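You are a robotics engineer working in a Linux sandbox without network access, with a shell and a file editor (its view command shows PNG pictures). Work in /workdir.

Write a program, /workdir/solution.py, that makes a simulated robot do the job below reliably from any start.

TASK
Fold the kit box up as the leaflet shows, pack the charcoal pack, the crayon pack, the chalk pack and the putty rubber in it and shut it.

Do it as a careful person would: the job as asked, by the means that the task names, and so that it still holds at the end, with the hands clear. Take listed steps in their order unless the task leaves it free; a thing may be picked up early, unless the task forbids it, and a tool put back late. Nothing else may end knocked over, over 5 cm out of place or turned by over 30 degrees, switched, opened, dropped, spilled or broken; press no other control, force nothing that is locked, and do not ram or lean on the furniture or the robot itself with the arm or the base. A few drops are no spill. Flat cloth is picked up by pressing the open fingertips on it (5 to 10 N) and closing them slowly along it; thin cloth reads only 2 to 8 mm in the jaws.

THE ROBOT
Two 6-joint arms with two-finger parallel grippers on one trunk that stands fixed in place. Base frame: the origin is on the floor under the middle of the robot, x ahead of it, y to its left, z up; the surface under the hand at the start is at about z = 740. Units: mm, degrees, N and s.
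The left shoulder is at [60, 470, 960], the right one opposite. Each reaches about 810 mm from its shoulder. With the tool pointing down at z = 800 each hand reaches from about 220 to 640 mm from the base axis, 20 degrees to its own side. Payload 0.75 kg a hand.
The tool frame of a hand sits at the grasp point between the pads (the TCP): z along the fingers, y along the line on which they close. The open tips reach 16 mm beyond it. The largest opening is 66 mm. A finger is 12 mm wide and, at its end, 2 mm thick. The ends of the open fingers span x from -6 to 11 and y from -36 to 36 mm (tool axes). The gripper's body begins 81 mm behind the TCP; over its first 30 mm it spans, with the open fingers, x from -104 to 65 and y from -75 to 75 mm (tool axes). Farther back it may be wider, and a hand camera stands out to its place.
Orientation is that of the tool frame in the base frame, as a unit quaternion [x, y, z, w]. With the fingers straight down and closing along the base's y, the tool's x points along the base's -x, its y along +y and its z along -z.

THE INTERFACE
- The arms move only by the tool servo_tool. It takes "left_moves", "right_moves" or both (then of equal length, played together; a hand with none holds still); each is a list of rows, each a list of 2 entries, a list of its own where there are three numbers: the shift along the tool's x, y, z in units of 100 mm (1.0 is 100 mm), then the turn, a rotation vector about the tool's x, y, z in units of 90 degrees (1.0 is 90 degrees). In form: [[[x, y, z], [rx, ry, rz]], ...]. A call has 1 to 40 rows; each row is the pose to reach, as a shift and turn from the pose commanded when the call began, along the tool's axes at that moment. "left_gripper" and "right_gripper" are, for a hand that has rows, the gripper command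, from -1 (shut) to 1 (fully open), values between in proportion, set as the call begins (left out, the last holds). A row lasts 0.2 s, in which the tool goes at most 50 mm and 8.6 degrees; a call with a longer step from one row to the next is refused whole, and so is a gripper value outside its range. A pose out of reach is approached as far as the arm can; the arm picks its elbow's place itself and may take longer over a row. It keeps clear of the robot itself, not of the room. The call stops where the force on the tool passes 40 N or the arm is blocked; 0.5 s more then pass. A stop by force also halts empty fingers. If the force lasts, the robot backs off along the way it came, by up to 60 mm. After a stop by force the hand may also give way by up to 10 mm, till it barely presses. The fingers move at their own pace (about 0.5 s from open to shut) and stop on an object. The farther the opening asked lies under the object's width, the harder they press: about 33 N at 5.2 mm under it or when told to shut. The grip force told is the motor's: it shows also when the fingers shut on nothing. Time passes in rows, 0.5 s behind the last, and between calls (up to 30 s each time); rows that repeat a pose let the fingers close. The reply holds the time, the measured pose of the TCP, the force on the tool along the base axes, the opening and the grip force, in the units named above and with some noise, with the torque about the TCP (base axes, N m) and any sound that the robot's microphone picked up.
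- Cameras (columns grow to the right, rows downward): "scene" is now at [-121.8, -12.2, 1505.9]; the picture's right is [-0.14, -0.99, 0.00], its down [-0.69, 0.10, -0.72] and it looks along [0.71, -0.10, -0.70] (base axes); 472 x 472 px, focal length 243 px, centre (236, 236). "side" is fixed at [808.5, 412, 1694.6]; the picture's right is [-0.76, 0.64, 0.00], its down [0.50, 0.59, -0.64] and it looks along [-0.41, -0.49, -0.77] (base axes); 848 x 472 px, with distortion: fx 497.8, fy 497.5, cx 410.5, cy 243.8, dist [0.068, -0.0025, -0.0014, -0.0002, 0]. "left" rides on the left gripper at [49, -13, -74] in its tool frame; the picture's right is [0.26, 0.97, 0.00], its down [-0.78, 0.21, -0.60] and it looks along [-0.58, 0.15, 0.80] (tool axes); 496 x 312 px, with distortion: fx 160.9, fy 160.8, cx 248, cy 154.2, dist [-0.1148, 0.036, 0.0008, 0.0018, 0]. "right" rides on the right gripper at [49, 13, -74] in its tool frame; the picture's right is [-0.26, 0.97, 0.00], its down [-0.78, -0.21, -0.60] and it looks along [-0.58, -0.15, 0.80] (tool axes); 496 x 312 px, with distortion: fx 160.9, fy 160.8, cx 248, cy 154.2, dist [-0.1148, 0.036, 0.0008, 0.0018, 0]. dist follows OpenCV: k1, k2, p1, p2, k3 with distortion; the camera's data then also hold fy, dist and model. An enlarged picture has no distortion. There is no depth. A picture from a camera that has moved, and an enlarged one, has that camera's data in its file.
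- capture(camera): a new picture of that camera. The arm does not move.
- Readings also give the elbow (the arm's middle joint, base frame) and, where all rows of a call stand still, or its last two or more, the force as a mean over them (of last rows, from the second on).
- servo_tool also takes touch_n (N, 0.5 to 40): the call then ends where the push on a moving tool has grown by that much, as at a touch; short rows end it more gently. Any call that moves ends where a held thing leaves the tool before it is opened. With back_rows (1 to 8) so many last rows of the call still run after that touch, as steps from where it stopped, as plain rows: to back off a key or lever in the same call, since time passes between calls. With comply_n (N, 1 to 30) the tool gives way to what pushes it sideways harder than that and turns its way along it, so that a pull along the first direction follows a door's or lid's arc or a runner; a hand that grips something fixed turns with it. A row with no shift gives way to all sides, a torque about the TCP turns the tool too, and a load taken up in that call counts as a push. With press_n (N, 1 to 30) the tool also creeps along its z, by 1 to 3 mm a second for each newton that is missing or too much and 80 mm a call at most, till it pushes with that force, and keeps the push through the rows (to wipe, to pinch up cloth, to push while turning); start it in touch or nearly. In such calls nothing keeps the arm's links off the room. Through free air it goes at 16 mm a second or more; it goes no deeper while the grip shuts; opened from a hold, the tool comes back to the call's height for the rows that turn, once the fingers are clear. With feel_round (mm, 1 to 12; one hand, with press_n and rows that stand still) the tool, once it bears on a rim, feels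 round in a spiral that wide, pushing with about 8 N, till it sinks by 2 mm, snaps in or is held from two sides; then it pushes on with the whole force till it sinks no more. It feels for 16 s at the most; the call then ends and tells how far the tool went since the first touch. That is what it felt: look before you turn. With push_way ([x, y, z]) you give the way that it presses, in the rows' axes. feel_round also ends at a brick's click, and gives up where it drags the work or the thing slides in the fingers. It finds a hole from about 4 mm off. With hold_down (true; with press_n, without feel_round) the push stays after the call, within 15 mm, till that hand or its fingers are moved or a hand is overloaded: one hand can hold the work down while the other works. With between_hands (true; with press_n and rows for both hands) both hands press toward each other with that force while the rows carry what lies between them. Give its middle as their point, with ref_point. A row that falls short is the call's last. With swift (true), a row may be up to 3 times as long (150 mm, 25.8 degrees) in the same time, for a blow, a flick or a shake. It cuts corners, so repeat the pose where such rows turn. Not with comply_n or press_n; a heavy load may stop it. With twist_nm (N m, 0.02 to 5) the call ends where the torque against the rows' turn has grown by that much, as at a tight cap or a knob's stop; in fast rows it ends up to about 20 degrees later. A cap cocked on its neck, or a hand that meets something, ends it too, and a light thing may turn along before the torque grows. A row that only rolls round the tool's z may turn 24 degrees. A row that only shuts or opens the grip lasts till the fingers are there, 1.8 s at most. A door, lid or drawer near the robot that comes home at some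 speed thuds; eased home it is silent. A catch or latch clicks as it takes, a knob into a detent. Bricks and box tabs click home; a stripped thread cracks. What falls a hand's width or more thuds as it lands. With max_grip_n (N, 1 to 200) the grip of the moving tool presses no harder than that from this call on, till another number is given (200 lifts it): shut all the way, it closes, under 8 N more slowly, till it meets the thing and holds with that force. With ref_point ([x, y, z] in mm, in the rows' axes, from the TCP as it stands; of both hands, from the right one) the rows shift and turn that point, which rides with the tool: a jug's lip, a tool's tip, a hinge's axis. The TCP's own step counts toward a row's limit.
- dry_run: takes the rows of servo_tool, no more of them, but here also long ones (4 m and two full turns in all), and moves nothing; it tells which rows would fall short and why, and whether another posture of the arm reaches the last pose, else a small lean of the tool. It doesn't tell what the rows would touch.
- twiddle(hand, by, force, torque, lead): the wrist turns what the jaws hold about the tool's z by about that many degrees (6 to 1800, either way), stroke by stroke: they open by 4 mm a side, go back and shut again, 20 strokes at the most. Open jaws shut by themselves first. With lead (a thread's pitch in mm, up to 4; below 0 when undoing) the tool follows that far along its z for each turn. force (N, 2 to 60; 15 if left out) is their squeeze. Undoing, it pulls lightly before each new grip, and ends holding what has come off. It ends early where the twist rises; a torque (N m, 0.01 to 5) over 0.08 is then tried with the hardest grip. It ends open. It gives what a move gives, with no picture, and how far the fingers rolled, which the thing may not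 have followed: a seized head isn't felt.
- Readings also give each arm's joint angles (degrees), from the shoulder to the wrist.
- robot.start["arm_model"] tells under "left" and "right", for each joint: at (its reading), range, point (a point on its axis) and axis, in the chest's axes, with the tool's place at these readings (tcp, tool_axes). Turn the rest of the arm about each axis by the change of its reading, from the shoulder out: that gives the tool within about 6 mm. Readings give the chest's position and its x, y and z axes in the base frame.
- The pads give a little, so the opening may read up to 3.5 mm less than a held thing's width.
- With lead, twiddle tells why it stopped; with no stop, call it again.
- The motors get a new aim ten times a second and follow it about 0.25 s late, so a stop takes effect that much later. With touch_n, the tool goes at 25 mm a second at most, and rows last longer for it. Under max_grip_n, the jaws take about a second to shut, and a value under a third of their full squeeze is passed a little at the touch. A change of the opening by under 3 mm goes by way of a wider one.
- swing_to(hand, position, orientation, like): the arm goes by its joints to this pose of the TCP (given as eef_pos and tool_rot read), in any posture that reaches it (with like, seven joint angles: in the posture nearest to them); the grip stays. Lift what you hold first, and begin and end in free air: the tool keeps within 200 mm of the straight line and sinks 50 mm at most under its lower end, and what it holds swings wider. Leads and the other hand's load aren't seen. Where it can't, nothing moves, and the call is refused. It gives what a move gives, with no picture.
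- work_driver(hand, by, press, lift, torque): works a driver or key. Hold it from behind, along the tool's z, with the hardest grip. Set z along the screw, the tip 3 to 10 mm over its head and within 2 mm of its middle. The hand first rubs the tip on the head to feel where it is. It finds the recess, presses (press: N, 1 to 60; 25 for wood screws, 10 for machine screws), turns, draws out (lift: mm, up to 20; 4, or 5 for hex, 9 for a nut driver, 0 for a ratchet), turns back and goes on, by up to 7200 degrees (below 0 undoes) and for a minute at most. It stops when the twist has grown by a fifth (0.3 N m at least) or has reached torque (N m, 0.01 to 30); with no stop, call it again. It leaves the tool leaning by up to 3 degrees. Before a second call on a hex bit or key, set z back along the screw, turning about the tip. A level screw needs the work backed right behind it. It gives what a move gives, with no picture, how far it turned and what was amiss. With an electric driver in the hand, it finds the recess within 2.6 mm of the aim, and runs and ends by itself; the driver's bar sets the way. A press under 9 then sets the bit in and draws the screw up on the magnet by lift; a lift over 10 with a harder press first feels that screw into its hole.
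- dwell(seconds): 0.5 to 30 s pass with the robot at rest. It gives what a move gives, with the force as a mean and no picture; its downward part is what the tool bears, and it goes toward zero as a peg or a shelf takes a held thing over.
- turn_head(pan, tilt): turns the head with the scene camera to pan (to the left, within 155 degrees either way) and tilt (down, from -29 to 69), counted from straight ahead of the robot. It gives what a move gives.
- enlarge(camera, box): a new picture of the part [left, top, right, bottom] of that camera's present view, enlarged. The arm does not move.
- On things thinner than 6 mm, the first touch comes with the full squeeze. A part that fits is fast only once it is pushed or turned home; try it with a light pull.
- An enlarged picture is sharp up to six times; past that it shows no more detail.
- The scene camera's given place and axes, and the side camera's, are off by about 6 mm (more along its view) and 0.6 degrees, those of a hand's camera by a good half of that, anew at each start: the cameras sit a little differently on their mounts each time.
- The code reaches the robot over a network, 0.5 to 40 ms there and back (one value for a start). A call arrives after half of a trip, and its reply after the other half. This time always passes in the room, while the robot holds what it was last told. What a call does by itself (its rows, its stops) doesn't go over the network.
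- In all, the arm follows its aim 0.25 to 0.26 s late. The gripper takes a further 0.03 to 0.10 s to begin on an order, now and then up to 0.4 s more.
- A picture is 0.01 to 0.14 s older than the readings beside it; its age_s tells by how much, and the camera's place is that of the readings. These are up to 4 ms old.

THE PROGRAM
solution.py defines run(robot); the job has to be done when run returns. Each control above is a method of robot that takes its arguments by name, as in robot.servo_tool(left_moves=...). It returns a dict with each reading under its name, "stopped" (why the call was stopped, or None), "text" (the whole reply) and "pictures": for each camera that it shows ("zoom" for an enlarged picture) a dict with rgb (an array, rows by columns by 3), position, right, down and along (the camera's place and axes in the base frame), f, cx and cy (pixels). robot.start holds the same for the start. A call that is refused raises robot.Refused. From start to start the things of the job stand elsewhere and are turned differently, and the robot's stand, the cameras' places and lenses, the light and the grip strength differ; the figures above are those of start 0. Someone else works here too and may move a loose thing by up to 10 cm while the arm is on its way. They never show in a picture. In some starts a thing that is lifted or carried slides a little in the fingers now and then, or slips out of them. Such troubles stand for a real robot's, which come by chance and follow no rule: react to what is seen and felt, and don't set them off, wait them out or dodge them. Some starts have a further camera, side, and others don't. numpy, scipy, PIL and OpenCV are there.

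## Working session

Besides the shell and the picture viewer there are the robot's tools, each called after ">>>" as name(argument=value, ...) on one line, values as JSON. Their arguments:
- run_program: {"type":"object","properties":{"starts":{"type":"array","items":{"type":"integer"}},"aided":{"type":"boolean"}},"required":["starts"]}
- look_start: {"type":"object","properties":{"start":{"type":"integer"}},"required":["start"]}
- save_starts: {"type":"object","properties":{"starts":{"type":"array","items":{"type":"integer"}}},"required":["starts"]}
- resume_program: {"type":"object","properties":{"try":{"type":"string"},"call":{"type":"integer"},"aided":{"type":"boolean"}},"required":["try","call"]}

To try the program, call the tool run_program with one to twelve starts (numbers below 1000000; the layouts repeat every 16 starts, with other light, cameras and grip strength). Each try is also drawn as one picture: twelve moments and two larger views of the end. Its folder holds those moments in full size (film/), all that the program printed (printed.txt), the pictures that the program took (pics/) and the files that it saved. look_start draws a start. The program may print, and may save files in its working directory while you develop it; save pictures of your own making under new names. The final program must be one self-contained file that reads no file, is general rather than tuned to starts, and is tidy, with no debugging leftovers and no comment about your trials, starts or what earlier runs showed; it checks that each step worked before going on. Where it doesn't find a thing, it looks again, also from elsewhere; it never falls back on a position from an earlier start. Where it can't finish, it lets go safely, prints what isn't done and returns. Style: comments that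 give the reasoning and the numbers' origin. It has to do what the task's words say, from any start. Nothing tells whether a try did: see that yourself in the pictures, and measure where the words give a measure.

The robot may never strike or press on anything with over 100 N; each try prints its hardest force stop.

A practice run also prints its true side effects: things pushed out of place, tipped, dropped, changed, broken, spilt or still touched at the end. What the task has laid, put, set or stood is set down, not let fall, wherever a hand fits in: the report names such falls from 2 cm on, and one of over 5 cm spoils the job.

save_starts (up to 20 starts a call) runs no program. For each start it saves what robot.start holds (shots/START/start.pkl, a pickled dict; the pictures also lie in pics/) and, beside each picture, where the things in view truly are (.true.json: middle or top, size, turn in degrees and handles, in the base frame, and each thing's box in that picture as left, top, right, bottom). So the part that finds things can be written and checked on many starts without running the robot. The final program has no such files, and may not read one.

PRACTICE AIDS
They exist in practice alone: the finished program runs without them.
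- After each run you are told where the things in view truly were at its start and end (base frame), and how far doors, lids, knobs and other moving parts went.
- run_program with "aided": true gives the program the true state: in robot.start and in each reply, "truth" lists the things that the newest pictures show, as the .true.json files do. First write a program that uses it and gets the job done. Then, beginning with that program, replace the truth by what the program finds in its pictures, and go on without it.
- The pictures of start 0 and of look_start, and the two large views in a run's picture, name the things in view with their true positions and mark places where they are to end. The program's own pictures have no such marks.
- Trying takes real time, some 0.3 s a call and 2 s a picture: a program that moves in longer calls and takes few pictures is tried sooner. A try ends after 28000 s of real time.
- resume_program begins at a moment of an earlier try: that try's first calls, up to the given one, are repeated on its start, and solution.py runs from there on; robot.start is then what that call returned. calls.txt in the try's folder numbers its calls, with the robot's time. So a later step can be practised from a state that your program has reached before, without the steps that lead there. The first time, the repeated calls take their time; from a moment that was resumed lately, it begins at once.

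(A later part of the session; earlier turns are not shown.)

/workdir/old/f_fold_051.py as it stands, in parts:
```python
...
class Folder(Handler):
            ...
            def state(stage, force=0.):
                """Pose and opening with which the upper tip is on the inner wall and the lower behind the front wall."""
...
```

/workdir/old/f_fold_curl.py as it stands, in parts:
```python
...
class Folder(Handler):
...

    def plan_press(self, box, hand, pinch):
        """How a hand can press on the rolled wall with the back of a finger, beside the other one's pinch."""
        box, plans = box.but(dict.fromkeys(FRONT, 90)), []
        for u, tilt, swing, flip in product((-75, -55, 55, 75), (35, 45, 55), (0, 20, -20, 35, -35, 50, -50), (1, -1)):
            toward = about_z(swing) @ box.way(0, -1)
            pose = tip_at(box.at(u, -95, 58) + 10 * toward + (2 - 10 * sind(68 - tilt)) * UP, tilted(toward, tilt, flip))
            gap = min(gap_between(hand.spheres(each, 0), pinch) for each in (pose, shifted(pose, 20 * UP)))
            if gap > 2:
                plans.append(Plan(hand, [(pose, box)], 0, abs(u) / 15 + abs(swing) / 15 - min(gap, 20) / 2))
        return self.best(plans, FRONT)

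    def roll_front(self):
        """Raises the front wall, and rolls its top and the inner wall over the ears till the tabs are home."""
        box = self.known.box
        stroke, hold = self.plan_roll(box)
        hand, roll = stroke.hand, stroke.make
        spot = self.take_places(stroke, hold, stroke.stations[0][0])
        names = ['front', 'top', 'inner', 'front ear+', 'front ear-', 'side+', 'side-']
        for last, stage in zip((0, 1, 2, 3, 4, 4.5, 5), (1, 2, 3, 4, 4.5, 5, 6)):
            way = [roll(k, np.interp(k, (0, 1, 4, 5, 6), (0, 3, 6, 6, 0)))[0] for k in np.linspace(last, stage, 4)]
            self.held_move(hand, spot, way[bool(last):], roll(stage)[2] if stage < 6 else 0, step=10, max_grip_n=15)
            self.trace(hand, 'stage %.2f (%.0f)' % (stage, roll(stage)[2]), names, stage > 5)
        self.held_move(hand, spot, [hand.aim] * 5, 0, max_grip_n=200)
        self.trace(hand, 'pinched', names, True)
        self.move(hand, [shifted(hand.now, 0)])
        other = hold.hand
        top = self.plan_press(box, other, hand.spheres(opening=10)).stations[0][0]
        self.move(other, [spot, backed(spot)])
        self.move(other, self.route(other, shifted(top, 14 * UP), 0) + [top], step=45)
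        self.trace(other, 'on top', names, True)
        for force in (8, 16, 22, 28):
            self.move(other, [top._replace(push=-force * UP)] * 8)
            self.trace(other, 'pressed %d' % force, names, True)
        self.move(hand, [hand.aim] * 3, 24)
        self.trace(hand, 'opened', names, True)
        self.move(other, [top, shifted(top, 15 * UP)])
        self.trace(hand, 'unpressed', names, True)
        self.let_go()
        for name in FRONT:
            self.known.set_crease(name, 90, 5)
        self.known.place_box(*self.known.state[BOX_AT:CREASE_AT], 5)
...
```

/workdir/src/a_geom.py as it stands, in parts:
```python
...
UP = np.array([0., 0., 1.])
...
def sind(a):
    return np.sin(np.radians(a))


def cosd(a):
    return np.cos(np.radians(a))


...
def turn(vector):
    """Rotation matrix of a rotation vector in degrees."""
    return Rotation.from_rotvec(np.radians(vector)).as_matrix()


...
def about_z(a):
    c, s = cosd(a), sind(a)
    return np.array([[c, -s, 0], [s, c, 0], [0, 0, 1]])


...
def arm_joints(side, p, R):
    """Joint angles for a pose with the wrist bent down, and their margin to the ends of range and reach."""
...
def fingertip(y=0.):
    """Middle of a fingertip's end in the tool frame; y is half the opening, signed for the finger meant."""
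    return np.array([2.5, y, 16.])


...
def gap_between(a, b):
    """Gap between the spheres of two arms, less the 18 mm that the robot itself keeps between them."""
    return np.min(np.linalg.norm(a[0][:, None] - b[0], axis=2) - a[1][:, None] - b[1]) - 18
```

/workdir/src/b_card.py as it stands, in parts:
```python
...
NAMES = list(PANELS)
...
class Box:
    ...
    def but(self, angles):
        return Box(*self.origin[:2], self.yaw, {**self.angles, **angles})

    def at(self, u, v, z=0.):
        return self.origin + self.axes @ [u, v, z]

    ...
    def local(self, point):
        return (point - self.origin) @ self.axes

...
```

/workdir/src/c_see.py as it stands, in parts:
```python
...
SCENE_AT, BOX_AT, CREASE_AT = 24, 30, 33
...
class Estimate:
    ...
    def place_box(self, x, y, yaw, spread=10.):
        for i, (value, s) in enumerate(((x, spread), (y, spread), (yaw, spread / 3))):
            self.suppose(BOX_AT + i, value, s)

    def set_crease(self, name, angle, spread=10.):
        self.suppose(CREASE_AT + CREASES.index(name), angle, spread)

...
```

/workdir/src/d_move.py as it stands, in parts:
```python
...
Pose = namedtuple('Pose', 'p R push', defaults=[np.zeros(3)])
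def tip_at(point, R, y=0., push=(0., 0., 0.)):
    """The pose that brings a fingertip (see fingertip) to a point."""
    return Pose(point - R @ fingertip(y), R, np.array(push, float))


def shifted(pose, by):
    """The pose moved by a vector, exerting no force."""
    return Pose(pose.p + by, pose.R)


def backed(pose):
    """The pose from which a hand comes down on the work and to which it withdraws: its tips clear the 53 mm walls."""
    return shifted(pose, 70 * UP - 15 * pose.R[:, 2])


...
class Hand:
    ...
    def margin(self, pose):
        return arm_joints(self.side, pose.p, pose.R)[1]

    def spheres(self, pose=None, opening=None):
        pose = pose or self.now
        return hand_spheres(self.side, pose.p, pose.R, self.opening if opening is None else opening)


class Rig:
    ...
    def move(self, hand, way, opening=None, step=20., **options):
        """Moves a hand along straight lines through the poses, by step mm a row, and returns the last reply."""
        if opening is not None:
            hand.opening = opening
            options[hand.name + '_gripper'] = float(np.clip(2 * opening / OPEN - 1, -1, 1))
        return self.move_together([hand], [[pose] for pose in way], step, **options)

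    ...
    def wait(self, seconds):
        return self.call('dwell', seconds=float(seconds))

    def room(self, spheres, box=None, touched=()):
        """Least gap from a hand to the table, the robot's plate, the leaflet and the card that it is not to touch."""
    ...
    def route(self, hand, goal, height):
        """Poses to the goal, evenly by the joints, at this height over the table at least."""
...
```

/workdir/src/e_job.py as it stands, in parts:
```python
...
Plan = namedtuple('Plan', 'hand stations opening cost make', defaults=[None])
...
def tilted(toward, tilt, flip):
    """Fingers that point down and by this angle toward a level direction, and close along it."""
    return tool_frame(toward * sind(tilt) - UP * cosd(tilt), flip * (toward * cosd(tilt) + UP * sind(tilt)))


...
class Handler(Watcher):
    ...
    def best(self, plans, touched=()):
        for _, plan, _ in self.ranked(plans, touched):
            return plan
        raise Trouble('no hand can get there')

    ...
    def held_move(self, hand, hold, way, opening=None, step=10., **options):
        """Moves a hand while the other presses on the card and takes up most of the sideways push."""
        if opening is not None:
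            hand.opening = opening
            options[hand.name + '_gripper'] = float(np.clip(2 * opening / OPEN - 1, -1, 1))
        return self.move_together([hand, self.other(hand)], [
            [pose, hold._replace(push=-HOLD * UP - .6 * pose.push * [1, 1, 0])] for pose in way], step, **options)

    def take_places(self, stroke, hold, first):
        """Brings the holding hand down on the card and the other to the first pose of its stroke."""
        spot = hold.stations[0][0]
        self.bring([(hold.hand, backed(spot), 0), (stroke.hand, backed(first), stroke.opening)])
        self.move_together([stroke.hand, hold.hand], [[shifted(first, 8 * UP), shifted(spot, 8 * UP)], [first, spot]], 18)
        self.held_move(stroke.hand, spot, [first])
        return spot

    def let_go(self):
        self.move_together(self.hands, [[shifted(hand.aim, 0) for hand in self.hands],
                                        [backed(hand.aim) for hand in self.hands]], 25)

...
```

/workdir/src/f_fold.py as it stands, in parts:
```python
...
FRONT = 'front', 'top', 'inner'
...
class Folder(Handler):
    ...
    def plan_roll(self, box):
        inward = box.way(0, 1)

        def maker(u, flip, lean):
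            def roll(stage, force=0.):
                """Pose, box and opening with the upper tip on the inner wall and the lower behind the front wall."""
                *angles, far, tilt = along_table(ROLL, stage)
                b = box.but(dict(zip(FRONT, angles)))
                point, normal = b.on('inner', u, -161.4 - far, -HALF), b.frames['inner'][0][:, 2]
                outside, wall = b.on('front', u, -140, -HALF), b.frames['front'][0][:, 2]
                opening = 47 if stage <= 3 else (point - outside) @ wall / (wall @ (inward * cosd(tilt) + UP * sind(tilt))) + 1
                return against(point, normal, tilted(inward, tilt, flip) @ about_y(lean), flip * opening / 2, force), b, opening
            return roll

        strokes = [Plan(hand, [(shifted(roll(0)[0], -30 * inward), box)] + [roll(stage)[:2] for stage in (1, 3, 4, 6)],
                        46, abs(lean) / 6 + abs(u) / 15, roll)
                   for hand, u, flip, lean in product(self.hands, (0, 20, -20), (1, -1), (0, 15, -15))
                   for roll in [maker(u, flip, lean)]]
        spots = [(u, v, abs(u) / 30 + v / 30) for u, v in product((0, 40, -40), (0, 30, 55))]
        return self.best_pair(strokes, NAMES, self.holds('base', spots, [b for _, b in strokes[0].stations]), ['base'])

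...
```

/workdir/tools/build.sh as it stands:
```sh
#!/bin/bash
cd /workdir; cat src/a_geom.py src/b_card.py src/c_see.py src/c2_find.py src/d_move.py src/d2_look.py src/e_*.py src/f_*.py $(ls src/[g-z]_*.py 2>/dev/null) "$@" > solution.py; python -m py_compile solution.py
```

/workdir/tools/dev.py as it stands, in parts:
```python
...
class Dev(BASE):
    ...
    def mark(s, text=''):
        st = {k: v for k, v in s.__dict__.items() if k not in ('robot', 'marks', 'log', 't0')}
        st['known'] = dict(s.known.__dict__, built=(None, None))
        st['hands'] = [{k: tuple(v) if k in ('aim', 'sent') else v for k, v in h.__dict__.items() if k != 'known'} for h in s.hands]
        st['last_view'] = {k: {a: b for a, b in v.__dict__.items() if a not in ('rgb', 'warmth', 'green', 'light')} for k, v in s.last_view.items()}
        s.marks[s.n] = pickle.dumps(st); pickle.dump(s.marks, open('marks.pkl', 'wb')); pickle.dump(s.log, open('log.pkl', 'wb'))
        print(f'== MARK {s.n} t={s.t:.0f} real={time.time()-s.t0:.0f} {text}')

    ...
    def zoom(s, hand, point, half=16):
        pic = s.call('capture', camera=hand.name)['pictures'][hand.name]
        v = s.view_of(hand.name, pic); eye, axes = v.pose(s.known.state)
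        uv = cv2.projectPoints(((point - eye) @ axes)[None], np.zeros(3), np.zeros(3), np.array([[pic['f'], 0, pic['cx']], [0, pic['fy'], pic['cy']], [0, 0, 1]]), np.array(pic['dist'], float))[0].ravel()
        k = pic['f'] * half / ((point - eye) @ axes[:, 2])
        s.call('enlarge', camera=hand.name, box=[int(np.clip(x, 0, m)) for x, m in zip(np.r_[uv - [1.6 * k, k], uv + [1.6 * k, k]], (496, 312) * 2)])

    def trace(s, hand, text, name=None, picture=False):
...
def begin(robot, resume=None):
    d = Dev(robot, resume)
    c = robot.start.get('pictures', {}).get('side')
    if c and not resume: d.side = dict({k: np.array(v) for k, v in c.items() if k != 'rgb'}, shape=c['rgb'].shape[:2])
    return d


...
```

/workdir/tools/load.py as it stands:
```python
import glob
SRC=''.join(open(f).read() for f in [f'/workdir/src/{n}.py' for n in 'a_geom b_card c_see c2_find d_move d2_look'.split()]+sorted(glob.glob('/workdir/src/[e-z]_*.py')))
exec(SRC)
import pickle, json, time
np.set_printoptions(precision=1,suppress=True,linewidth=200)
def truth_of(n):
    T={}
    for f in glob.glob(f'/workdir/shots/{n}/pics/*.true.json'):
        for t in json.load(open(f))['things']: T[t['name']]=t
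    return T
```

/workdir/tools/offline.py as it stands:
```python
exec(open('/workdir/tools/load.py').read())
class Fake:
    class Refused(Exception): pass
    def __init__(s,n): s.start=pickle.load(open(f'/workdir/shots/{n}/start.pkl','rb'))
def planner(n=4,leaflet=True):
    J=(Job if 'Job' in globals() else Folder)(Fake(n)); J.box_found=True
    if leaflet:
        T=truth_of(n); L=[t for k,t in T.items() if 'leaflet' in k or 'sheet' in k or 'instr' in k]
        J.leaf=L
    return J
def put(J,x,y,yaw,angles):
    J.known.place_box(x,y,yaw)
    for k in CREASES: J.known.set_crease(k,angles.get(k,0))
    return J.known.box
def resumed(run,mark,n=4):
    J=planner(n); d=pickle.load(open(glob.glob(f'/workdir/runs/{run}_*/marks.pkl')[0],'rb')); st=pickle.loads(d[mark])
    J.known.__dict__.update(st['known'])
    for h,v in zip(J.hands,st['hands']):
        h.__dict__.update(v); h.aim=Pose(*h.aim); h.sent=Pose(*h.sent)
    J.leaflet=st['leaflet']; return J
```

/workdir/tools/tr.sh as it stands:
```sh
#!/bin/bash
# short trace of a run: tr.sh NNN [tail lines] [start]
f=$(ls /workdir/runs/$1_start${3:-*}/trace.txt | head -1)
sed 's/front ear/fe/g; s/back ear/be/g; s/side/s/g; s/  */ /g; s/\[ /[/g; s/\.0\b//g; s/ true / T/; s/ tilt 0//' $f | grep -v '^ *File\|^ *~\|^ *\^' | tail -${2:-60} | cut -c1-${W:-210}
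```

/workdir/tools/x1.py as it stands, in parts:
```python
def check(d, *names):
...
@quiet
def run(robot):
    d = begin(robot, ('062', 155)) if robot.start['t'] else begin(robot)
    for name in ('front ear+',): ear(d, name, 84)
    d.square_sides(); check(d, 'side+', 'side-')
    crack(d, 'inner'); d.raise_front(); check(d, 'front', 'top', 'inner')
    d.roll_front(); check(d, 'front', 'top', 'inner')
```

```bash
cd /workdir; export OMP_NUM_THREADS=1 OPENBLAS_NUM_THREADS=1; python - <<'E'
s=open('src/f_fold.py').read()
s=s.replace("product(self.hands, (0, 20, -20), (1, -1), (0, 15, -15))","product(self.hands, (-45,), (1, -1), (0, 15, -15))")
s+='''
    def plan_press(self, box, hand, pinch):
        box, plans = box.but(dict.fromkeys(FRONT, 90)), []
        for u, tilt, swing, flip in product((-65, -45, 45, 65), (45, 55), (0, 20, -20, 35, -35), (1, -1)):
            toward = about_z(swing) @ box.way(0, -1)
            pose = tip_at(box.at(u, -95, 58) + 10 * toward + (2 - 10 * sind(68 - tilt)) * UP, tilted(toward, tilt, flip))
            gap = min(gap_between(hand.spheres(each, 0), pinch) for each in (pose, shifted(pose, 20 * UP)))
            if gap > 2:
                plans.append(Plan(hand, [(pose, box)], 0, abs(u) / 15 + abs(swing) / 15 - min(gap, 20) / 2))
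        return self.best(plans, FRONT + ('front ear+', 'front ear-'))

    def roll_front(self):
        box = self.known.box
        stroke, hold = self.plan_roll(box)
        hand, roll = stroke.hand, stroke.make
        spot = self.take_places(stroke, hold, stroke.stations[0][0])
        names = ['front', 'top', 'inner']
        for last, stage in zip((0, 3, 4, 5), (3, 4, 5, 6)):
            way = [roll(k, np.interp(k, (0, 1, 4, 5, 6), (0, 3, 6, 6, 0)))[0] for k in np.linspace(last, stage, 1 + 3 * (stage - last))]
            self.held_move(hand, spot, way[bool(last):], roll(stage)[2] if stage < 6 else 0, step=10, max_grip_n=15)
        self.held_move(hand, spot, [hand.aim._replace(push=-12 * UP)] * 8, 0, max_grip_n=200)
        self.trace(hand, 'pinched', names, True)
        self.mark('pinched')
        pinch = hand.now
        tip = pinch.p + pinch.R @ fingertip()
        for tilt, push in ((4, 10), (10, 10), (16, 10), (0, 0), (0, 30)):
            self.held_move(hand, spot, [tip_at(tip, turn(-tilt * box.way(1, 0)) @ pinch.R, 0, -push * UP)] * 4)
            self.trace(hand, 'tilt %d push %d' % (tilt, push), names, True)
        self.held_move(hand, spot, [shifted(pinch, 0)] * 3, 13)
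        self.trace(hand, 'eased', names, True)
        other = hold.hand
        top = self.plan_press(box, other, hand.spheres(opening=10)).stations[0][0]
        self.move(other, [spot, backed(spot)])
        self.move(other, self.route(other, shifted(top, 14 * UP), 0) + [top], step=45)
        self.trace(other, 'on top', names, True)
        for force in (8, 16, 22, 28):
            self.move(other, [top._replace(push=-force * UP)] * 8)
            self.trace(other, 'pressed %d' % force, names, True)
        self.move(hand, [hand.aim] * 3, 9)
        self.trace(hand, 'closed', names, True)
        self.move(hand, [hand.aim] * 3, 24)
        self.trace(hand, 'opened', names, True)
        self.move(other, [top, shifted(top, 15 * UP)])
        self.trace(hand, 'unpressed', names, True)
        self.let_go()
        for name in FRONT:
            self.known.set_crease(name, 90, 5)
        self.known.place_box(*self.known.state[BOX_AT:CREASE_AT], 5)
        return hand
'''
open('src/f_fold.py','w').write(s)
s=open('tools/x1.py').read()
i=s.index("@quiet")
s=s[:i]+'''@quiet
def run(robot):
    d = begin(robot, ('058', 260)) if robot.start['t'] else begin(robot)
    d.roll_front(); check(d, 'front', 'top', 'inner')
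'''
open('tools/x1.py','w').write(s)
E
cat > /tmp/b.py <<'E'
exec(open('tools/offline.py').read())
J=resumed('058',260); box=J.known.box
st,ho=J.plan_roll(box); print(st.hand.name, st.cost, ho.cost, box.local(ho.stations[0][0].p))
pinch=st.hand.spheres(st.make(6)[0],10)
p=J.plan_press(box,ho.hand,pinch)
print(p.hand.name,p.cost,box.local(p.stations[0][0].p),p.stations[0][0].R[:,2]@box.axes*100,[p.hand.margin(q) for q,_ in p.stations],[J.room(p.hand.spheres(q,0),b,NAMES) for q,b in p.stations], gap_between(pinch,p.hand.spheres(p.stations[0][0],0)))
print('tilt dir', (turn(-10*box.way(1,0))@-UP)@box.axes*100)
h=ho.hand; h.aim=backed(ho.stations[0][0]); top=p.stations[0][0]; b=p.stations[0][1]
print([round(gap_between(pinch,h.spheres(q,0))) for q in J.route(h,shifted(top,14*UP),0)])
E
python /tmp/b.py && tools/build.sh tools/dev.py tools/x1.py
```

```text
left 3.0 3.3333333333333335 [ 0.2 37.1 20.7]
right -3.356061583839759 [ 67.8 -94.6  67.4] [-24.2 -66.4 -70.7] [np.float64(3.8704262050521265)] [np.float64(20.03753618848023)] 20.04127285946832
tilt dir [  0.  -17.4 -98.5]
[45, 37, 29, 23, 20, 20, 18, 13, 11, 13, 18]
```

>>> resume_program(try="058_start4", call=260, aided=true)

```text
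start 4: the program ran to its end; ended at 552 s after 47 calls; force stops 0; side effects: kit box front is still touched; kit box inner is still touched; picture: runs/064_start4/film.png
truly, at the start (base frame, mm): kit box middle [412.0, 35.0, 741.0], turned -165.0 degrees; charcoal pack middle [512.0, 430.0, 749.0], turned -65.0 degrees; kit box inside top [413.0, 33.0, 743.0], turned -165.0 degrees; crayon pack middle [650.0, 365.0, 748.0], turned 138.0 degrees; chalk pack middle [631.0, -557.0, 750.0], turned 45.0 degrees; putty rubber middle [500.0, -499.0, 749.0], turned 42.0 degrees; kit box front wall middle [378.0, 158.0, 741.0], turned to -0.0 degrees (shut 90.0, open 0.0); kit box wall top middle [370.0, 187.0, 741.0], turned to -0.0 degrees (shut 90.0, open 0.0); kit box right lid wing middle [371.0, -241.0, 741.0], turned to 0.0 degrees (shut 90.0, open 0.0); kit box right back ear middle [328.0, -121.0, 741.0], turned to 0.0 degrees (shut 90.0, open 0.0); kit box inner wall middle [362.0, 215.0, 741.0], turned to 0.0 degrees (shut 90.0, open 0.0); kit box lid middle [479.0, -207.0, 741.0], turned to 0.0 degrees (shut 90.0, open 0.0); kit box left front ear middle [497.0, 190.0, 741.0], turned to -0.0 degrees (shut 90.0, open 0.0); kit box back wall middle [447.0, -89.0, 741.0], turned to -0.0 degrees (shut 90.0, open 0.0); kit box right front ear middle [260.0, 125.0, 741.0], turned to -0.0 degrees (shut 90.0, open 0.0); kit box left side middle [531.0, 68.0, 741.0], turned to 0.0 degrees (shut 90.0, open 0.0)
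truly, at the end (base frame, mm): kit box middle [433.0, 111.0, 804.0], turned 180.0 degrees; charcoal pack middle [512.0, 430.0, 749.0], turned -65.0 degrees; kit box inside top [433.0, 109.0, 805.0], turned 180.0 degrees; crayon pack middle [650.0, 365.0, 748.0], turned 138.0 degrees; chalk pack middle [631.0, -557.0, 750.0], turned 45.0 degrees; putty rubber middle [500.0, -499.0, 749.0], turned 42.0 degrees; kit box left front ear middle [501.0, 202.0, 852.0], turned to 89.4 degrees (shut 90.0, open 0.0); kit box wall top middle [433.0, 199.0, 879.0], turned to 49.1 degrees (shut 90.0, open 0.0); kit box inner wall middle [433.0, 187.0, 856.0], turned to 99.7 degrees (shut 90.0, open 0.0); kit box front wall middle [433.0, 206.0, 851.0], turned to 87.9 degrees (shut 90.0, open 0.0); kit box right back ear middle [363.0, 7.0, 810.0], turned to 83.3 degrees (shut 90.0, open 0.0); kit box right side middle [335.0, 107.0, 829.0], turned to 87.4 degrees (shut 90.0, open 0.0); kit box left side middle [530.0, 105.0, 831.0], turned to 87.5 degrees (shut 90.0, open 0.0); kit box back wall middle [432.0, -14.0, 779.0], turned to 1.8 degrees (shut 90.0, open 0.0); kit box right front ear middle [365.0, 203.0, 851.0], turned to 89.4 degrees (shut 90.0, open 0.0); kit box left back ear middle [500.0, 6.0, 811.0], turned to 83.5 degrees (shut 90.0, open 0.0)
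truly, parts that move: kit box front wall turns from 90 (shut) to 0 (open) degrees: -0 at the start, -0 to 90.5 on the way, 87.9 at the end; kit box wall top turns from 90 (shut) to 0 (open) degrees: -0 at the start, -0 to 67.4 on the way, 49.1 at the end; kit box right lid wing turns from 90 (shut) to 0 (open) degrees: 0 at the start, 0 to 0.2 on the way, 0.2 at the end; kit box right back ear turns from 90 (shut) to 0 (open) degrees: 0 at the start, 0 to 83.7 on the way, 83.3 at the end; kit box inner wall turns from 90 (shut) to 0 (open) degrees: 0 at the start, 0 to 126.4 on the way, 99.7 at the end; kit box lid turns from 90 (shut) to 0 (open) degrees: 0 at the start, 0 to 2.1 on the way, 2.1 at the end; kit box left front ear turns from 90 (shut) to 0 (open) degrees: -0 at the start, -0 to 90 on the way, 89.4 at the end; kit box back wall turns from 90 (shut) to 0 (open) degrees: -0 at the start, -0.1 to 1.8 on the way, 1.8 at the end
```

```bash
cd /workdir; tools/tr.sh 064 70 
```

```text
[270] l pinched: err [-3.2 0.7 8.3] F [8.4 -6.4 21.6] w 10.8 g 13.6 front=90.5 top=51 inner=123 box [430, 96, 741] -179 0
== MARK 270 t=510 real=18 pinched
[272] l tilt 4 push 10: err [-0.5 -1.7 -1.1] F [11.2 -7.8 13.4] w 8.3 g 23 front=90.5 top=58.3 inner=121 box [430, 96, 741] -179 0
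[274] l tilt 10 push 10: err [-0.4 -2.1 -1.5] F [10.9 -9.8 12.6] w 9.8 g 23 front=90.5 top=59.6 inner=119.9 box [430, 96, 741] -179 0
[276] l tilt 16 push 10: err [-0.8 -3.4 -1.9] F [11.3 -12.5 10.6] w 12.7 g 22.6 front=90.5 top=60.1 inner=119.4 box [431, 96, 741] -179 0
[278] l push 0: err [-0.6 -1.1 -2.8] F [-10.5 8.7 -4.5] w 8.4 g 23.1 front=90.5 top=59.5 inner=120 box [431, 96, 741] -179 0
[280] l push 30: err [-0.6 -1.3 -3. ] F [-5.4 4.3 10.7] w 8.4 g 23.1 front=90.5 top=59.5 inner=120 box [431, 96, 741] -179 0
[282] l eased: err [1.5 0.1 -4.5] F [-4.5 5. -5.3] w 14 g 0.9 front=90.2 top=53 inner=119.3 box [431, 96, 741] -179 0
[285] r on top: err [-0.5 -1.7 3.9] F [3.1 7.4 4.9] w 0 g 17.2 front=90.4 top=51.9 inner=121.1 box [430, 100, 742] 179 0
[287] r pressed 8: err [0.4 -2.8 3.2] F [-0.2 -1.4 10.2] w 0 g 17.4 front=89.5 top=53.9 inner=112.6 box [430, 99, 742] 179 0
[289] r pressed 16: err [-0. -2.8 2.6] F [-0.9 -1.4 14.9] w 0 g 16.9 front=89.9 top=59.2 inner=113.9 box [430, 99, 742] 179 0
[291] r pressed 22: err [0.3 -2.5 2.1] F [2.2 3. 18.8] w 0 g 17.3 front=89.8 top=64.6 inner=105.8 box [430, 99, 741] 179 0
[293] r pressed 28: err [0.9 -2.5 0.6] F [0.6 -0.6 23. ] w 0 g 17.1 front=90.4 top=66.7 inner=105 box [431, 97, 741] 180 0
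[295] l closed: err [-1.8 0.5 2. ] F [-4.4 3.9 0.1] w 9.7 g 4 front=90.3 top=67.4 inner=111.2 box [430, 96, 741] 179 0
[297] l opened: err [-1.9 0.5 2.3] F [-0.3 1.9 -3. ] w 24 g 0.5 front=90.4 top=65.8 inner=99.1 box [430, 96, 741] 179 0
[299] l unpressed: err [-1.9 1. 2.7] F [0.1 0.8 -1.9] w 24 g 0.9 front=88.3 top=53.3 inner=100.6 box [431, 101, 741] -180 0
[303] update False box [431. 111.] 180 T[431, 111] 180 tilt 11 | s+ 87/87 | s- 88/88 | fe+ 89/89 | fe- 89/89 | be+ 83/83 | be- 84/84 | front 88/88 | top 50/50 | inner 100/100 | back 0/2
[307] update False box [431. 111.] 180 T[433, 111] 180 tilt 12 | s+ 87/87 | s- 88/88 | fe+ 89/89 | fe- 89/89 | be+ 83/83 | be- 84/84 | front 88/88 | top 50/49 | inner 100/100 | back 0/2 | lid -0/2
== MARK 307 t=552 real=69 front
```

```bash
cd /workdir; export OMP_NUM_THREADS=1 OPENBLAS_NUM_THREADS=1; cp src/f_fold.py old/f_fold_curl2.py; cp old/f_fold_direct.py src/f_fold.py; python - <<'E'
s=open('src/f_fold.py').read()
s=s[:s.index("    def roll_front(self):")]+'''    def roll_front(self):
        """Raises the front wall, and rolls its top and the inner wall over the ears till the tabs are home."""
        box = self.known.box
        stroke, hold = self.plan_roll(box)
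        hand, roll = stroke.hand, stroke.make
        spot = self.take_places(stroke, hold, stroke.stations[0][0])
        names = ['front', 'top', 'inner']
        stages = 0, 4, 4.5, 5
        for last, stage in zip(stages, stages[1:]):
            way = [roll(k, np.interp(k, (0, 2, 3, 4, 5, 7), (0, 4, 7, 7, 5, 0)))[0] for k in np.linspace(last, stage, 4 if last else 17)]
            self.held_move(hand, spot, way[bool(last):], roll(stage)[2], step=10, max_grip_n=20)
        self.trace(hand, 'rolled', names, True)
        self.spot = tuple(spot)
        self.mark('rolled')
'''
open('src/f_fold.py','w').write(s)
s=open('tools/x1.py').read()
i=s.index("@quiet")
s=s[:i]+'''
def seat(d, t=-8., z1=8., out=0.):
    box, hand, spot, names = d.known.box, d.hands[0], Pose(*d.spot), ['front', 'top', 'inner']
    inward = box.way(0, 1); flip = np.sign(hand.aim.R[:, 1] @ inward); u = box.local(hand.aim.p)[0]
    def pose(alpha, t, z1, push=(0, 0, 0)):
        tip = box.at(u, -93.2 + min(54 - z1, 51.6 * cosd(alpha)) * np.tan(np.radians(alpha)), z1); R = tilted(inward, t, flip)
        off = box.at(u, -103, 54.6 if t < -4 else z1) - tip
        w = -off @ R[:, 1] * flip + .07 * min(off @ R[:, 2], 0)
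        return tip_at(tip, R, flip * w / 2, push), w
    p, w = pose(30, t, z1)
    d.held_move(hand, spot, [p], w, step=8, max_grip_n=20); d.trace(hand, 'low %.0f' % w, names, True)
    d.held_move(hand, spot, [pose(a, t, z1)[0] for a in (22, 15, 7, 0, 0, 0, 0, 0)], 0, max_grip_n=200); d.trace(hand, 'pinched', names, True)
    for push in (-10 * inward, -10 * inward + 8 * UP, -18 * inward + 8 * UP):
        if hand.width < pose(1, t, z1)[1]: break
        d.held_move(hand, spot, [pose(0, t, z1, push)[0]] * 6); d.trace(hand, 'pushed', names, True)
    d.held_move(hand, spot, [pose(0, 0, z1 + 2, -10 * UP)[0]] * 6); d.trace(hand, 'upright', names, True)
    d.held_move(hand, spot, [pose(0, 0, z1 + 2)[0]] * 3, 26); d.trace(hand, 'opened', names, True)
    d.held_move(hand, spot, [hand.aim] * 2 + [backed(hand.aim)], 66, step=20); d.trace(hand, 'out', names, True)

@quiet
def run(robot):
    d = begin(robot, ('063', 222)) if robot.start['t'] else begin(robot)
    d.roll_front(); seat(d)
'''
open('tools/x1.py','w').write(s)
E
tools/build.sh tools/dev.py tools/x1.py
```

```text
(no output)
```

>>> resume_program(try="063_start4", call=222, aided=true)

```text
start 4: the program ran to its end; ended at 466 s after 18 calls; force stops 0; side effects: kit box is still touched; picture: runs/065_start4/film.png
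truly, at the start (base frame, mm): kit box middle [412.0, 35.0, 741.0], turned -165.0 degrees; charcoal pack middle [512.0, 430.0, 749.0], turned -65.0 degrees; kit box inside top [413.0, 33.0, 743.0], turned -165.0 degrees; crayon pack middle [650.0, 365.0, 748.0], turned 138.0 degrees; chalk pack middle [631.0, -557.0, 750.0], turned 45.0 degrees; putty rubber middle [500.0, -499.0, 749.0], turned 42.0 degrees; kit box front wall middle [378.0, 158.0, 741.0], turned to -0.0 degrees (shut 90.0, open 0.0); kit box wall top middle [370.0, 187.0, 741.0], turned to -0.0 degrees (shut 90.0, open 0.0); kit box right lid wing middle [371.0, -241.0, 741.0], turned to 0.0 degrees (shut 90.0, open 0.0); kit box right back ear middle [328.0, -121.0, 741.0], turned to 0.0 degrees (shut 90.0, open 0.0); kit box inner wall middle [362.0, 215.0, 741.0], turned to 0.0 degrees (shut 90.0, open 0.0); kit box lid middle [479.0, -207.0, 741.0], turned to 0.0 degrees (shut 90.0, open 0.0); kit box left front ear middle [497.0, 190.0, 741.0], turned to -0.0 degrees (shut 90.0, open 0.0); kit box back wall middle [447.0, -89.0, 741.0], turned to -0.0 degrees (shut 90.0, open 0.0); kit box right front ear middle [260.0, 125.0, 741.0], turned to -0.0 degrees (shut 90.0, open 0.0); kit box left side middle [531.0, 68.0, 741.0], turned to 0.0 degrees (shut 90.0, open 0.0)
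truly, at the end (base frame, mm): kit box middle [428.0, 78.0, 741.0], turned 180.0 degrees; charcoal pack middle [512.0, 430.0, 749.0], turned -65.0 degrees; kit box inside top [428.0, 77.0, 743.0], turned 180.0 degrees; crayon pack middle [650.0, 365.0, 748.0], turned 138.0 degrees; chalk pack middle [631.0, -557.0, 750.0], turned 45.0 degrees; putty rubber middle [500.0, -499.0, 749.0], turned 42.0 degrees; kit box wall top middle [429.0, 177.0, 796.0], turned to 69.6 degrees (shut 90.0, open 0.0); kit box back wall middle [428.0, -50.0, 742.0], turned to 0.1 degrees (shut 90.0, open 0.0); kit box inner wall middle [429.0, 173.0, 771.0], turned to 108.6 degrees (shut 90.0, open 0.0); kit box front wall middle [429.0, 180.0, 768.0], turned to 89.8 degrees (shut 90.0, open 0.0); kit box left front ear middle [496.0, 177.0, 768.0], turned to 89.6 degrees (shut 90.0, open 0.0); kit box right front ear middle [361.0, 177.0, 768.0], turned to 89.6 degrees (shut 90.0, open 0.0); kit box right side middle [332.0, 79.0, 768.0], turned to 89.9 degrees (shut 90.0, open 0.0); kit box left side middle [525.0, 78.0, 768.0], turned to 90.0 degrees (shut 90.0, open 0.0); kit box right back ear middle [323.0, -48.0, 768.0], turned to -16.1 degrees (shut 90.0, open 0.0); kit box left back ear middle [542.0, -43.0, 768.0], turned to -37.9 degrees (shut 90.0, open 0.0)
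truly, parts that move: kit box front wall turns from 90 (shut) to 0 (open) degrees: -0 at the start, -0.7 to 90.7 on the way, 89.8 at the end; kit box wall top turns from 90 (shut) to 0 (open) degrees: -0 at the start, -1.5 to 96.3 on the way, 69.6 at the end; kit box right lid wing turns from 90 (shut) to 0 (open) degrees: 0 at the start, 0 to 0.2 on the way, 0.2 at the end; kit box right back ear turns from 90 (shut) to 0 (open) degrees: 0 at the start, -16.2 to 0 on the way, -16.1 at the end; kit box inner wall turns from 90 (shut) to 0 (open) degrees: 0 at the start, 0 to 110.2 on the way, 108.6 at the end; kit box lid turns from 90 (shut) to 0 (open) degrees: 0 at the start, 0 to 0 on the way, 0 at the end; kit box left front ear turns from 90 (shut) to 0 (open) degrees: -0 at the start, -0 to 95.4 on the way, 89.6 at the end; kit box back wall turns from 90 (shut) to 0 (open) degrees: -0 at the start, -0 to 0.1 on the way, 0.1 at the end
```

```bash
cd /workdir; tools/tr.sh 065 70 
```

```text
[230] l rolled: err [-0.1 -0.7 -1.4] F [2.4 -2.4 5.6] w 37.2 g 3.5 front=87.7 top=87.8 inner=49.5 box [427, 79, 741] -180 0
== MARK 230 t=457 real=17 rolled
[232] l low 39: err [0.2 0.6 2.5] F [9.6 -7.7 4.6] w 39.9 g 2.8 front=88.6 top=96.3 inner=50.3 box [427, 79, 741] -180 0
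[234] l pinched: err [-1.7 1.2 5.4] F [-1.9 1.8 -1.5] w 9.3 g 22.9 front=90.4 top=69.8 inner=110.2 box [428, 78, 741] 180 0
[236] l upright: err [-1.9 0.3 3.9] F [-7.6 6.1 4.7] w 8.3 g 22.7 front=90 top=70 inner=110.1 box [428, 78, 741] 180 0
[238] l opened: err [-0.4 0. 3.1] F [-4.3 3.4 -1.8] w 26.7 g 0 front=89.8 top=69.6 inner=108.6 box [428, 78, 741] 180 0
[240] l out: err [-1.1 0.5 0.1] F [1.6 -0.3 -5.9] w 66 g 0.1 front=89.8 top=69.6 inner=108.6 box [428, 78, 741] 180 0
```

```bash
cd /workdir; python - <<'E'
s=open('tools/x1.py').read()
i=s.index("@quiet")
s=s[:i]+'''
def press(d):
    box, hand, spot, names = d.known.box, d.hands[0], Pose(*d.spot), ['front', 'top', 'inner']
    R = min((tilted(box.way(1, 0), 0, f) for f in (1, -1)), key=lambda R: np.abs(arm_joints(1, box.at(0, -97, 70), R)[0] - hand.joints).max())
    top = tip_at(box.at(0, -96.5, 58), R)
    d.held_move(hand, spot, [shifted(top, 30 * UP)], 30, step=20)
    d.held_move(hand, spot, [top], step=10)
    for force in (8, 14, 20, 26, 32):
        d.held_move(hand, spot, [top._replace(push=-force * UP)] * 4); d.trace(hand, 'pressed %d' % force, names, True)
    d.wait(5); d.trace(hand, 'waited', names, True)
    d.held_move(hand, spot, [top, shifted(top, 30 * UP)]); d.trace(hand, 'off', names, True)
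    d.let_go(); d.wait(20); check(d, 'front', 'top', 'inner')

@quiet
def run(robot):
    d = begin(robot, ('065', 230)) if robot.start['t'] else begin(robot)
    seat(d); press(d)
'''
open('tools/x1.py','w').write(s)
E
tools/build.sh tools/dev.py tools/x1.py
```

```text
(no output)
```

>>> resume_program(try="065_start4", call=230, aided=true)

```text
start 4: the program ran to its end; ended at 508 s after 31 calls; force stops 0; side effects: none; picture: runs/066_start4/film.png
truly, at the start (base frame, mm): kit box middle [412.0, 35.0, 741.0], turned -165.0 degrees; charcoal pack middle [512.0, 430.0, 749.0], turned -65.0 degrees; kit box inside top [413.0, 33.0, 743.0], turned -165.0 degrees; crayon pack middle [650.0, 365.0, 748.0], turned 138.0 degrees; chalk pack middle [631.0, -557.0, 750.0], turned 45.0 degrees; putty rubber middle [500.0, -499.0, 749.0], turned 42.0 degrees; kit box front wall middle [378.0, 158.0, 741.0], turned to -0.0 degrees (shut 90.0, open 0.0); kit box wall top middle [370.0, 187.0, 741.0], turned to -0.0 degrees (shut 90.0, open 0.0); kit box right lid wing middle [371.0, -241.0, 741.0], turned to 0.0 degrees (shut 90.0, open 0.0); kit box right back ear middle [328.0, -121.0, 741.0], turned to 0.0 degrees (shut 90.0, open 0.0); kit box inner wall middle [362.0, 215.0, 741.0], turned to 0.0 degrees (shut 90.0, open 0.0); kit box lid middle [479.0, -207.0, 741.0], turned to 0.0 degrees (shut 90.0, open 0.0); kit box left front ear middle [497.0, 190.0, 741.0], turned to -0.0 degrees (shut 90.0, open 0.0); kit box back wall middle [447.0, -89.0, 741.0], turned to -0.0 degrees (shut 90.0, open 0.0); kit box right front ear middle [260.0, 125.0, 741.0], turned to -0.0 degrees (shut 90.0, open 0.0); kit box left side middle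 [531.0, 68.0, 741.0], turned to 0.0 degrees (shut 90.0, open 0.0)
truly, at the end (base frame, mm): kit box middle [428.0, 78.0, 741.0], turned 180.0 degrees; charcoal pack middle [512.0, 430.0, 749.0], turned -65.0 degrees; kit box inside top [428.0, 77.0, 743.0], turned 180.0 degrees; crayon pack middle [650.0, 365.0, 748.0], turned 138.0 degrees; chalk pack middle [631.0, -557.0, 750.0], turned 45.0 degrees; putty rubber middle [500.0, -499.0, 749.0], turned 42.0 degrees; kit box back wall middle [428.0, -50.0, 741.0], turned to -0.0 degrees (shut 90.0, open 0.0); kit box inner wall middle [429.0, 187.0, 797.0], turned to 63.6 degrees (shut 90.0, open 0.0); kit box right side middle [331.0, 79.0, 768.0], turned to 87.6 degrees (shut 90.0, open 0.0); kit box left side middle [525.0, 78.0, 768.0], turned to 90.0 degrees (shut 90.0, open 0.0); kit box right back ear middle [322.0, -48.0, 768.0], turned to -16.1 degrees (shut 90.0, open 0.0); kit box wall top middle [429.0, 213.0, 786.0], turned to 49.0 degrees (shut 90.0, open 0.0); kit box left back ear middle [542.0, -43.0, 768.0], turned to -37.9 degrees (shut 90.0, open 0.0); kit box front wall middle [429.0, 197.0, 762.0], turned to 51.3 degrees (shut 90.0, open 0.0); kit box left front ear middle [496.0, 178.0, 768.0], turned to 87.3 degrees (shut 90.0, open 0.0); kit box right front ear middle [360.0, 179.0, 769.0], turned to 85.4 degrees (shut 90.0, open 0.0)
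truly, parts that move: kit box front wall turns from 90 (shut) to 0 (open) degrees: -0 at the start, -0 to 90.7 on the way, 51.3 at the end; kit box wall top turns from 90 (shut) to 0 (open) degrees: -0 at the start, -0 to 96.3 on the way, 49 at the end; kit box right lid wing turns from 90 (shut) to 0 (open) degrees: 0 at the start, 0 to 0 on the way, 0 at the end; kit box right back ear turns from 90 (shut) to 0 (open) degrees: 0 at the start, -16.2 to 0 on the way, -16.1 at the end; kit box inner wall turns from 90 (shut) to 0 (open) degrees: 0 at the start, 0 to 110.1 on the way, 63.6 at the end; kit box lid turns from 90 (shut) to 0 (open) degrees: 0 at the start, 0 to 0 on the way, 0 at the end; kit box left front ear turns from 90 (shut) to 0 (open) degrees: -0 at the start, -0 to 95.4 on the way, 87.3 at the end; kit box back wall turns from 90 (shut) to 0 (open) degrees: -0 at the start, -0 to 0.1 on the way, -0 at the end
```

```bash
cd /workdir; tools/tr.sh 066 70 
```

```text
[232] l low 39: err [-0.2 0.9 2.7] F [8.6 -8.8 4.4] w 39.7 g 3.1 front=88.8 top=96.3 inner=50.2 box [427, 79, 741] -180 0
[234] l pinched: err [-1.7 1.1 5.3] F [-0.6 0. -2.2] w 9.3 g 22.7 front=90.5 top=70 inner=110.1 box [428, 78, 741] 180 0
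[236] l upright: err [-2. 0.2 3.6] F [-8.8 6.6 3.4] w 8.5 g 21.2 front=90 top=70.1 inner=109.9 box [428, 78, 741] 180 0
[238] l opened: err [-0.5 0.7 3.6] F [-1.1 2.6 -2.4] w 26.3 g 0 front=89.8 top=69.6 inner=108.6 box [428, 78, 741] 180 0
[240] l out: err [-1. 0.5 -0.1] F [1.3 0.2 -5.2] w 65.9 g 0.2 front=89.8 top=69.6 inner=108.5 box [428, 78, 741] 180 0
[244] l pressed 8: err [0.3 0.8 0.5] F [2.4 -2.7 13. ] w 29.9 g 0.2 front=89.8 top=69.7 inner=108.2 box [428, 78, 741] 180 0
[246] l pressed 14: err [0.3 0.8 0.4] F [-1. -0.2 18.5] w 29.9 g 0.1 front=89.8 top=69.8 inner=108.1 box [428, 78, 741] 180 0
[248] l pressed 20: err [0.2 0.8 0.4] F [-3.4 2.9 24.8] w 29.9 g 0.2 front=89.8 top=69.9 inner=108 box [428, 78, 741] 180 0
[250] l pressed 26: err [0.1 0.8 0.3] F [-6.9 3.6 29.4] w 29.9 g 0 front=89.8 top=69.9 inner=108 box [428, 78, 741] 180 0
[252] l pressed 32: err [0.2 0.7 0.3] F [1.8 -3.1 27.7] w 29.9 g 0.1 front=89.7 top=70 inner=107.9 box [428, 78, 741] 180 0
[254] l waited: err [0.2 0.7 0.3] F [1.8 -2.9 29. ] w 30 g 0 front=89.7 top=70 inner=107.7 box [428, 79, 741] 180 0
[256] l off: err [0.9 1.5 -0.4] F [0.9 -0. -5.6] w 30.1 g 0 front=89.7 top=69.8 inner=107.8 box [428, 79, 741] 180 0
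[261] update True box [426.5 79.6] -179.9 T[428, 78] 180 | s+ 88/88 | s- 91/90 | fe+ 85/85 | fe- 87/87 | be+ -16/-16 | be- -38/-38 | front 51/51 | top 46/49 | inner 63/64
== MARK 261 t=508 real=45 front
```

```bash
cd /workdir; ls runs/066_start4/pics/*.png | tr '\n' ' '; python - <<'E'
from PIL import Image
import glob
f=sorted(glob.glob('runs/066_start4/pics/*zoom.png'))
ims=[Image.open(x) for x in (f[-13],f[-11],f[-10],f[-9])]
print([x for x in (f[-13],f[-11],f[-10],f[-9])])
W=Image.new('RGB',(1500,1000))
for i,im in enumerate(ims):
    W.paste(im.crop((230,170,680,470)).resize((750,500),Image.LANCZOS),(i%2*750,i//2*500))
W.save('pics/m.png')
E
```

```text
runs/066_start4/pics/282_zoom.png runs/066_start4/pics/285_zoom.png runs/066_start4/pics/287_zoom.png runs/066_start4/pics/289_zoom.png runs/066_start4/pics/291_zoom.png runs/066_start4/pics/293_zoom.png runs/066_start4/pics/297_zoom.png runs/066_start4/pics/299_zoom.png runs/066_start4/pics/301_zoom.png runs/066_start4/pics/303_zoom.png runs/066_start4/pics/305_zoom.png runs/066_start4/pics/308_zoom.png runs/066_start4/pics/310_zoom.png runs/066_start4/pics/313_zoom.png runs/066_start4/pics/314_left.png runs/066_start4/pics/315_right.png ['runs/066_start4/pics/285_zoom.png', 'runs/066_start4/pics/289_zoom.png', 'runs/066_start4/pics/291_zoom.png', 'runs/066_start4/pics/293_zoom.png']
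```

View /workdir/pics/m.png

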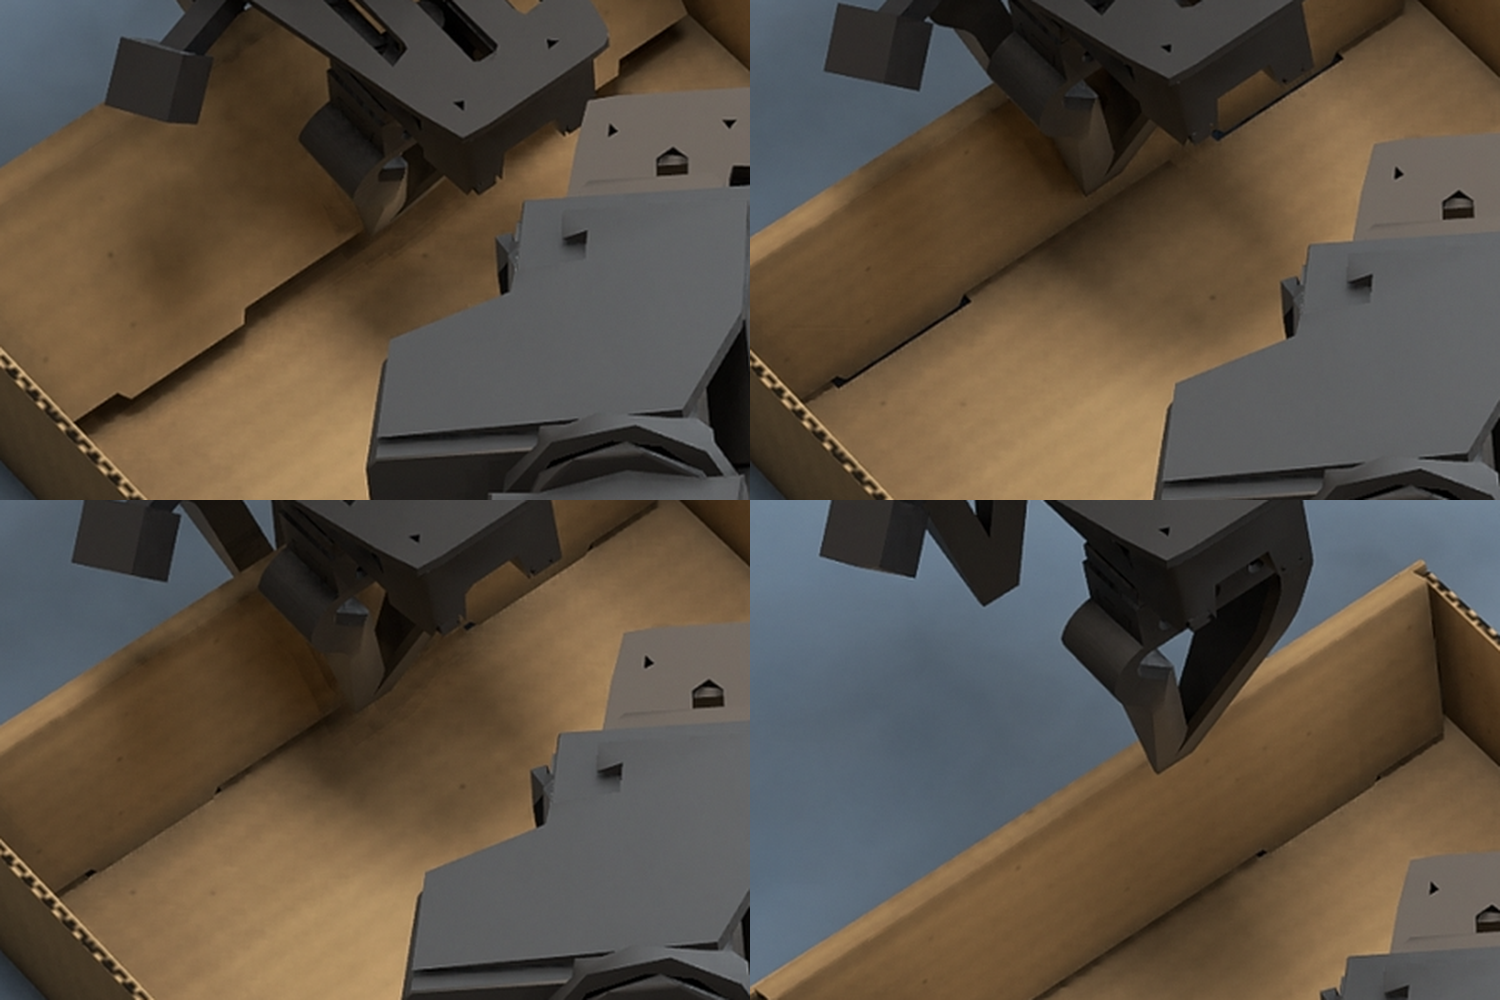

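```bash
cd /workdir; python - <<'E'
s=open('tools/x1.py').read()
i=s.index("    for push in (-10 * inward"); j=s.index("    d.held_move(hand, spot, [pose(0, 0, z1 + 2)[0]] * 3, 26)")
s=s[:i]+'''    d.held_move(hand, spot, [pose(0, 0, z1 + 6)[0]] * 3); d.trace(hand, 'upright', names, True)
    d.held_move(hand, spot, [pose(0, 0, z1 + 6)[0]] * 6, 9.3); d.trace(hand, 'eased', names, True)
    d.held_move(hand, spot, [pose(0, 0, z1 + 6, -10 * UP)[0]] * 4); d.trace(hand, 'down 10', names, True)
    d.held_move(hand, spot, [pose(0, 0, z1 + 6, -20 * UP)[0]] * 4); d.trace(hand, 'down 20', names, True)
    d.held_move(hand, spot, [pose(0, 0, 30)[0]] * 2, step=5); d.trace(hand, 'up', names, True)
    d.held_move(hand, spot, [pose(0, 0, 38)[0]] * 2, step=5); d.trace(hand, 'up', names, True)
    d.held_move(hand, spot, [pose(0, 0, 25, -10 * UP)[0]] * 2, step=5); d.trace(hand, 'down', names, True)
    d.held_move(hand, spot, [pose(0, 0, 10, -10 * UP)[0]] * 2, step=5); d.trace(hand, 'down', names, True)
'''+s[j:]
s=s.replace("for force in (8, 14, 20, 26, 32):","for force in (14, 28):").replace("d.wait(20); ","")
open('tools/x1.py','w').write(s)
E
tools/build.sh tools/dev.py tools/x1.py
```

```text
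(no output)
```

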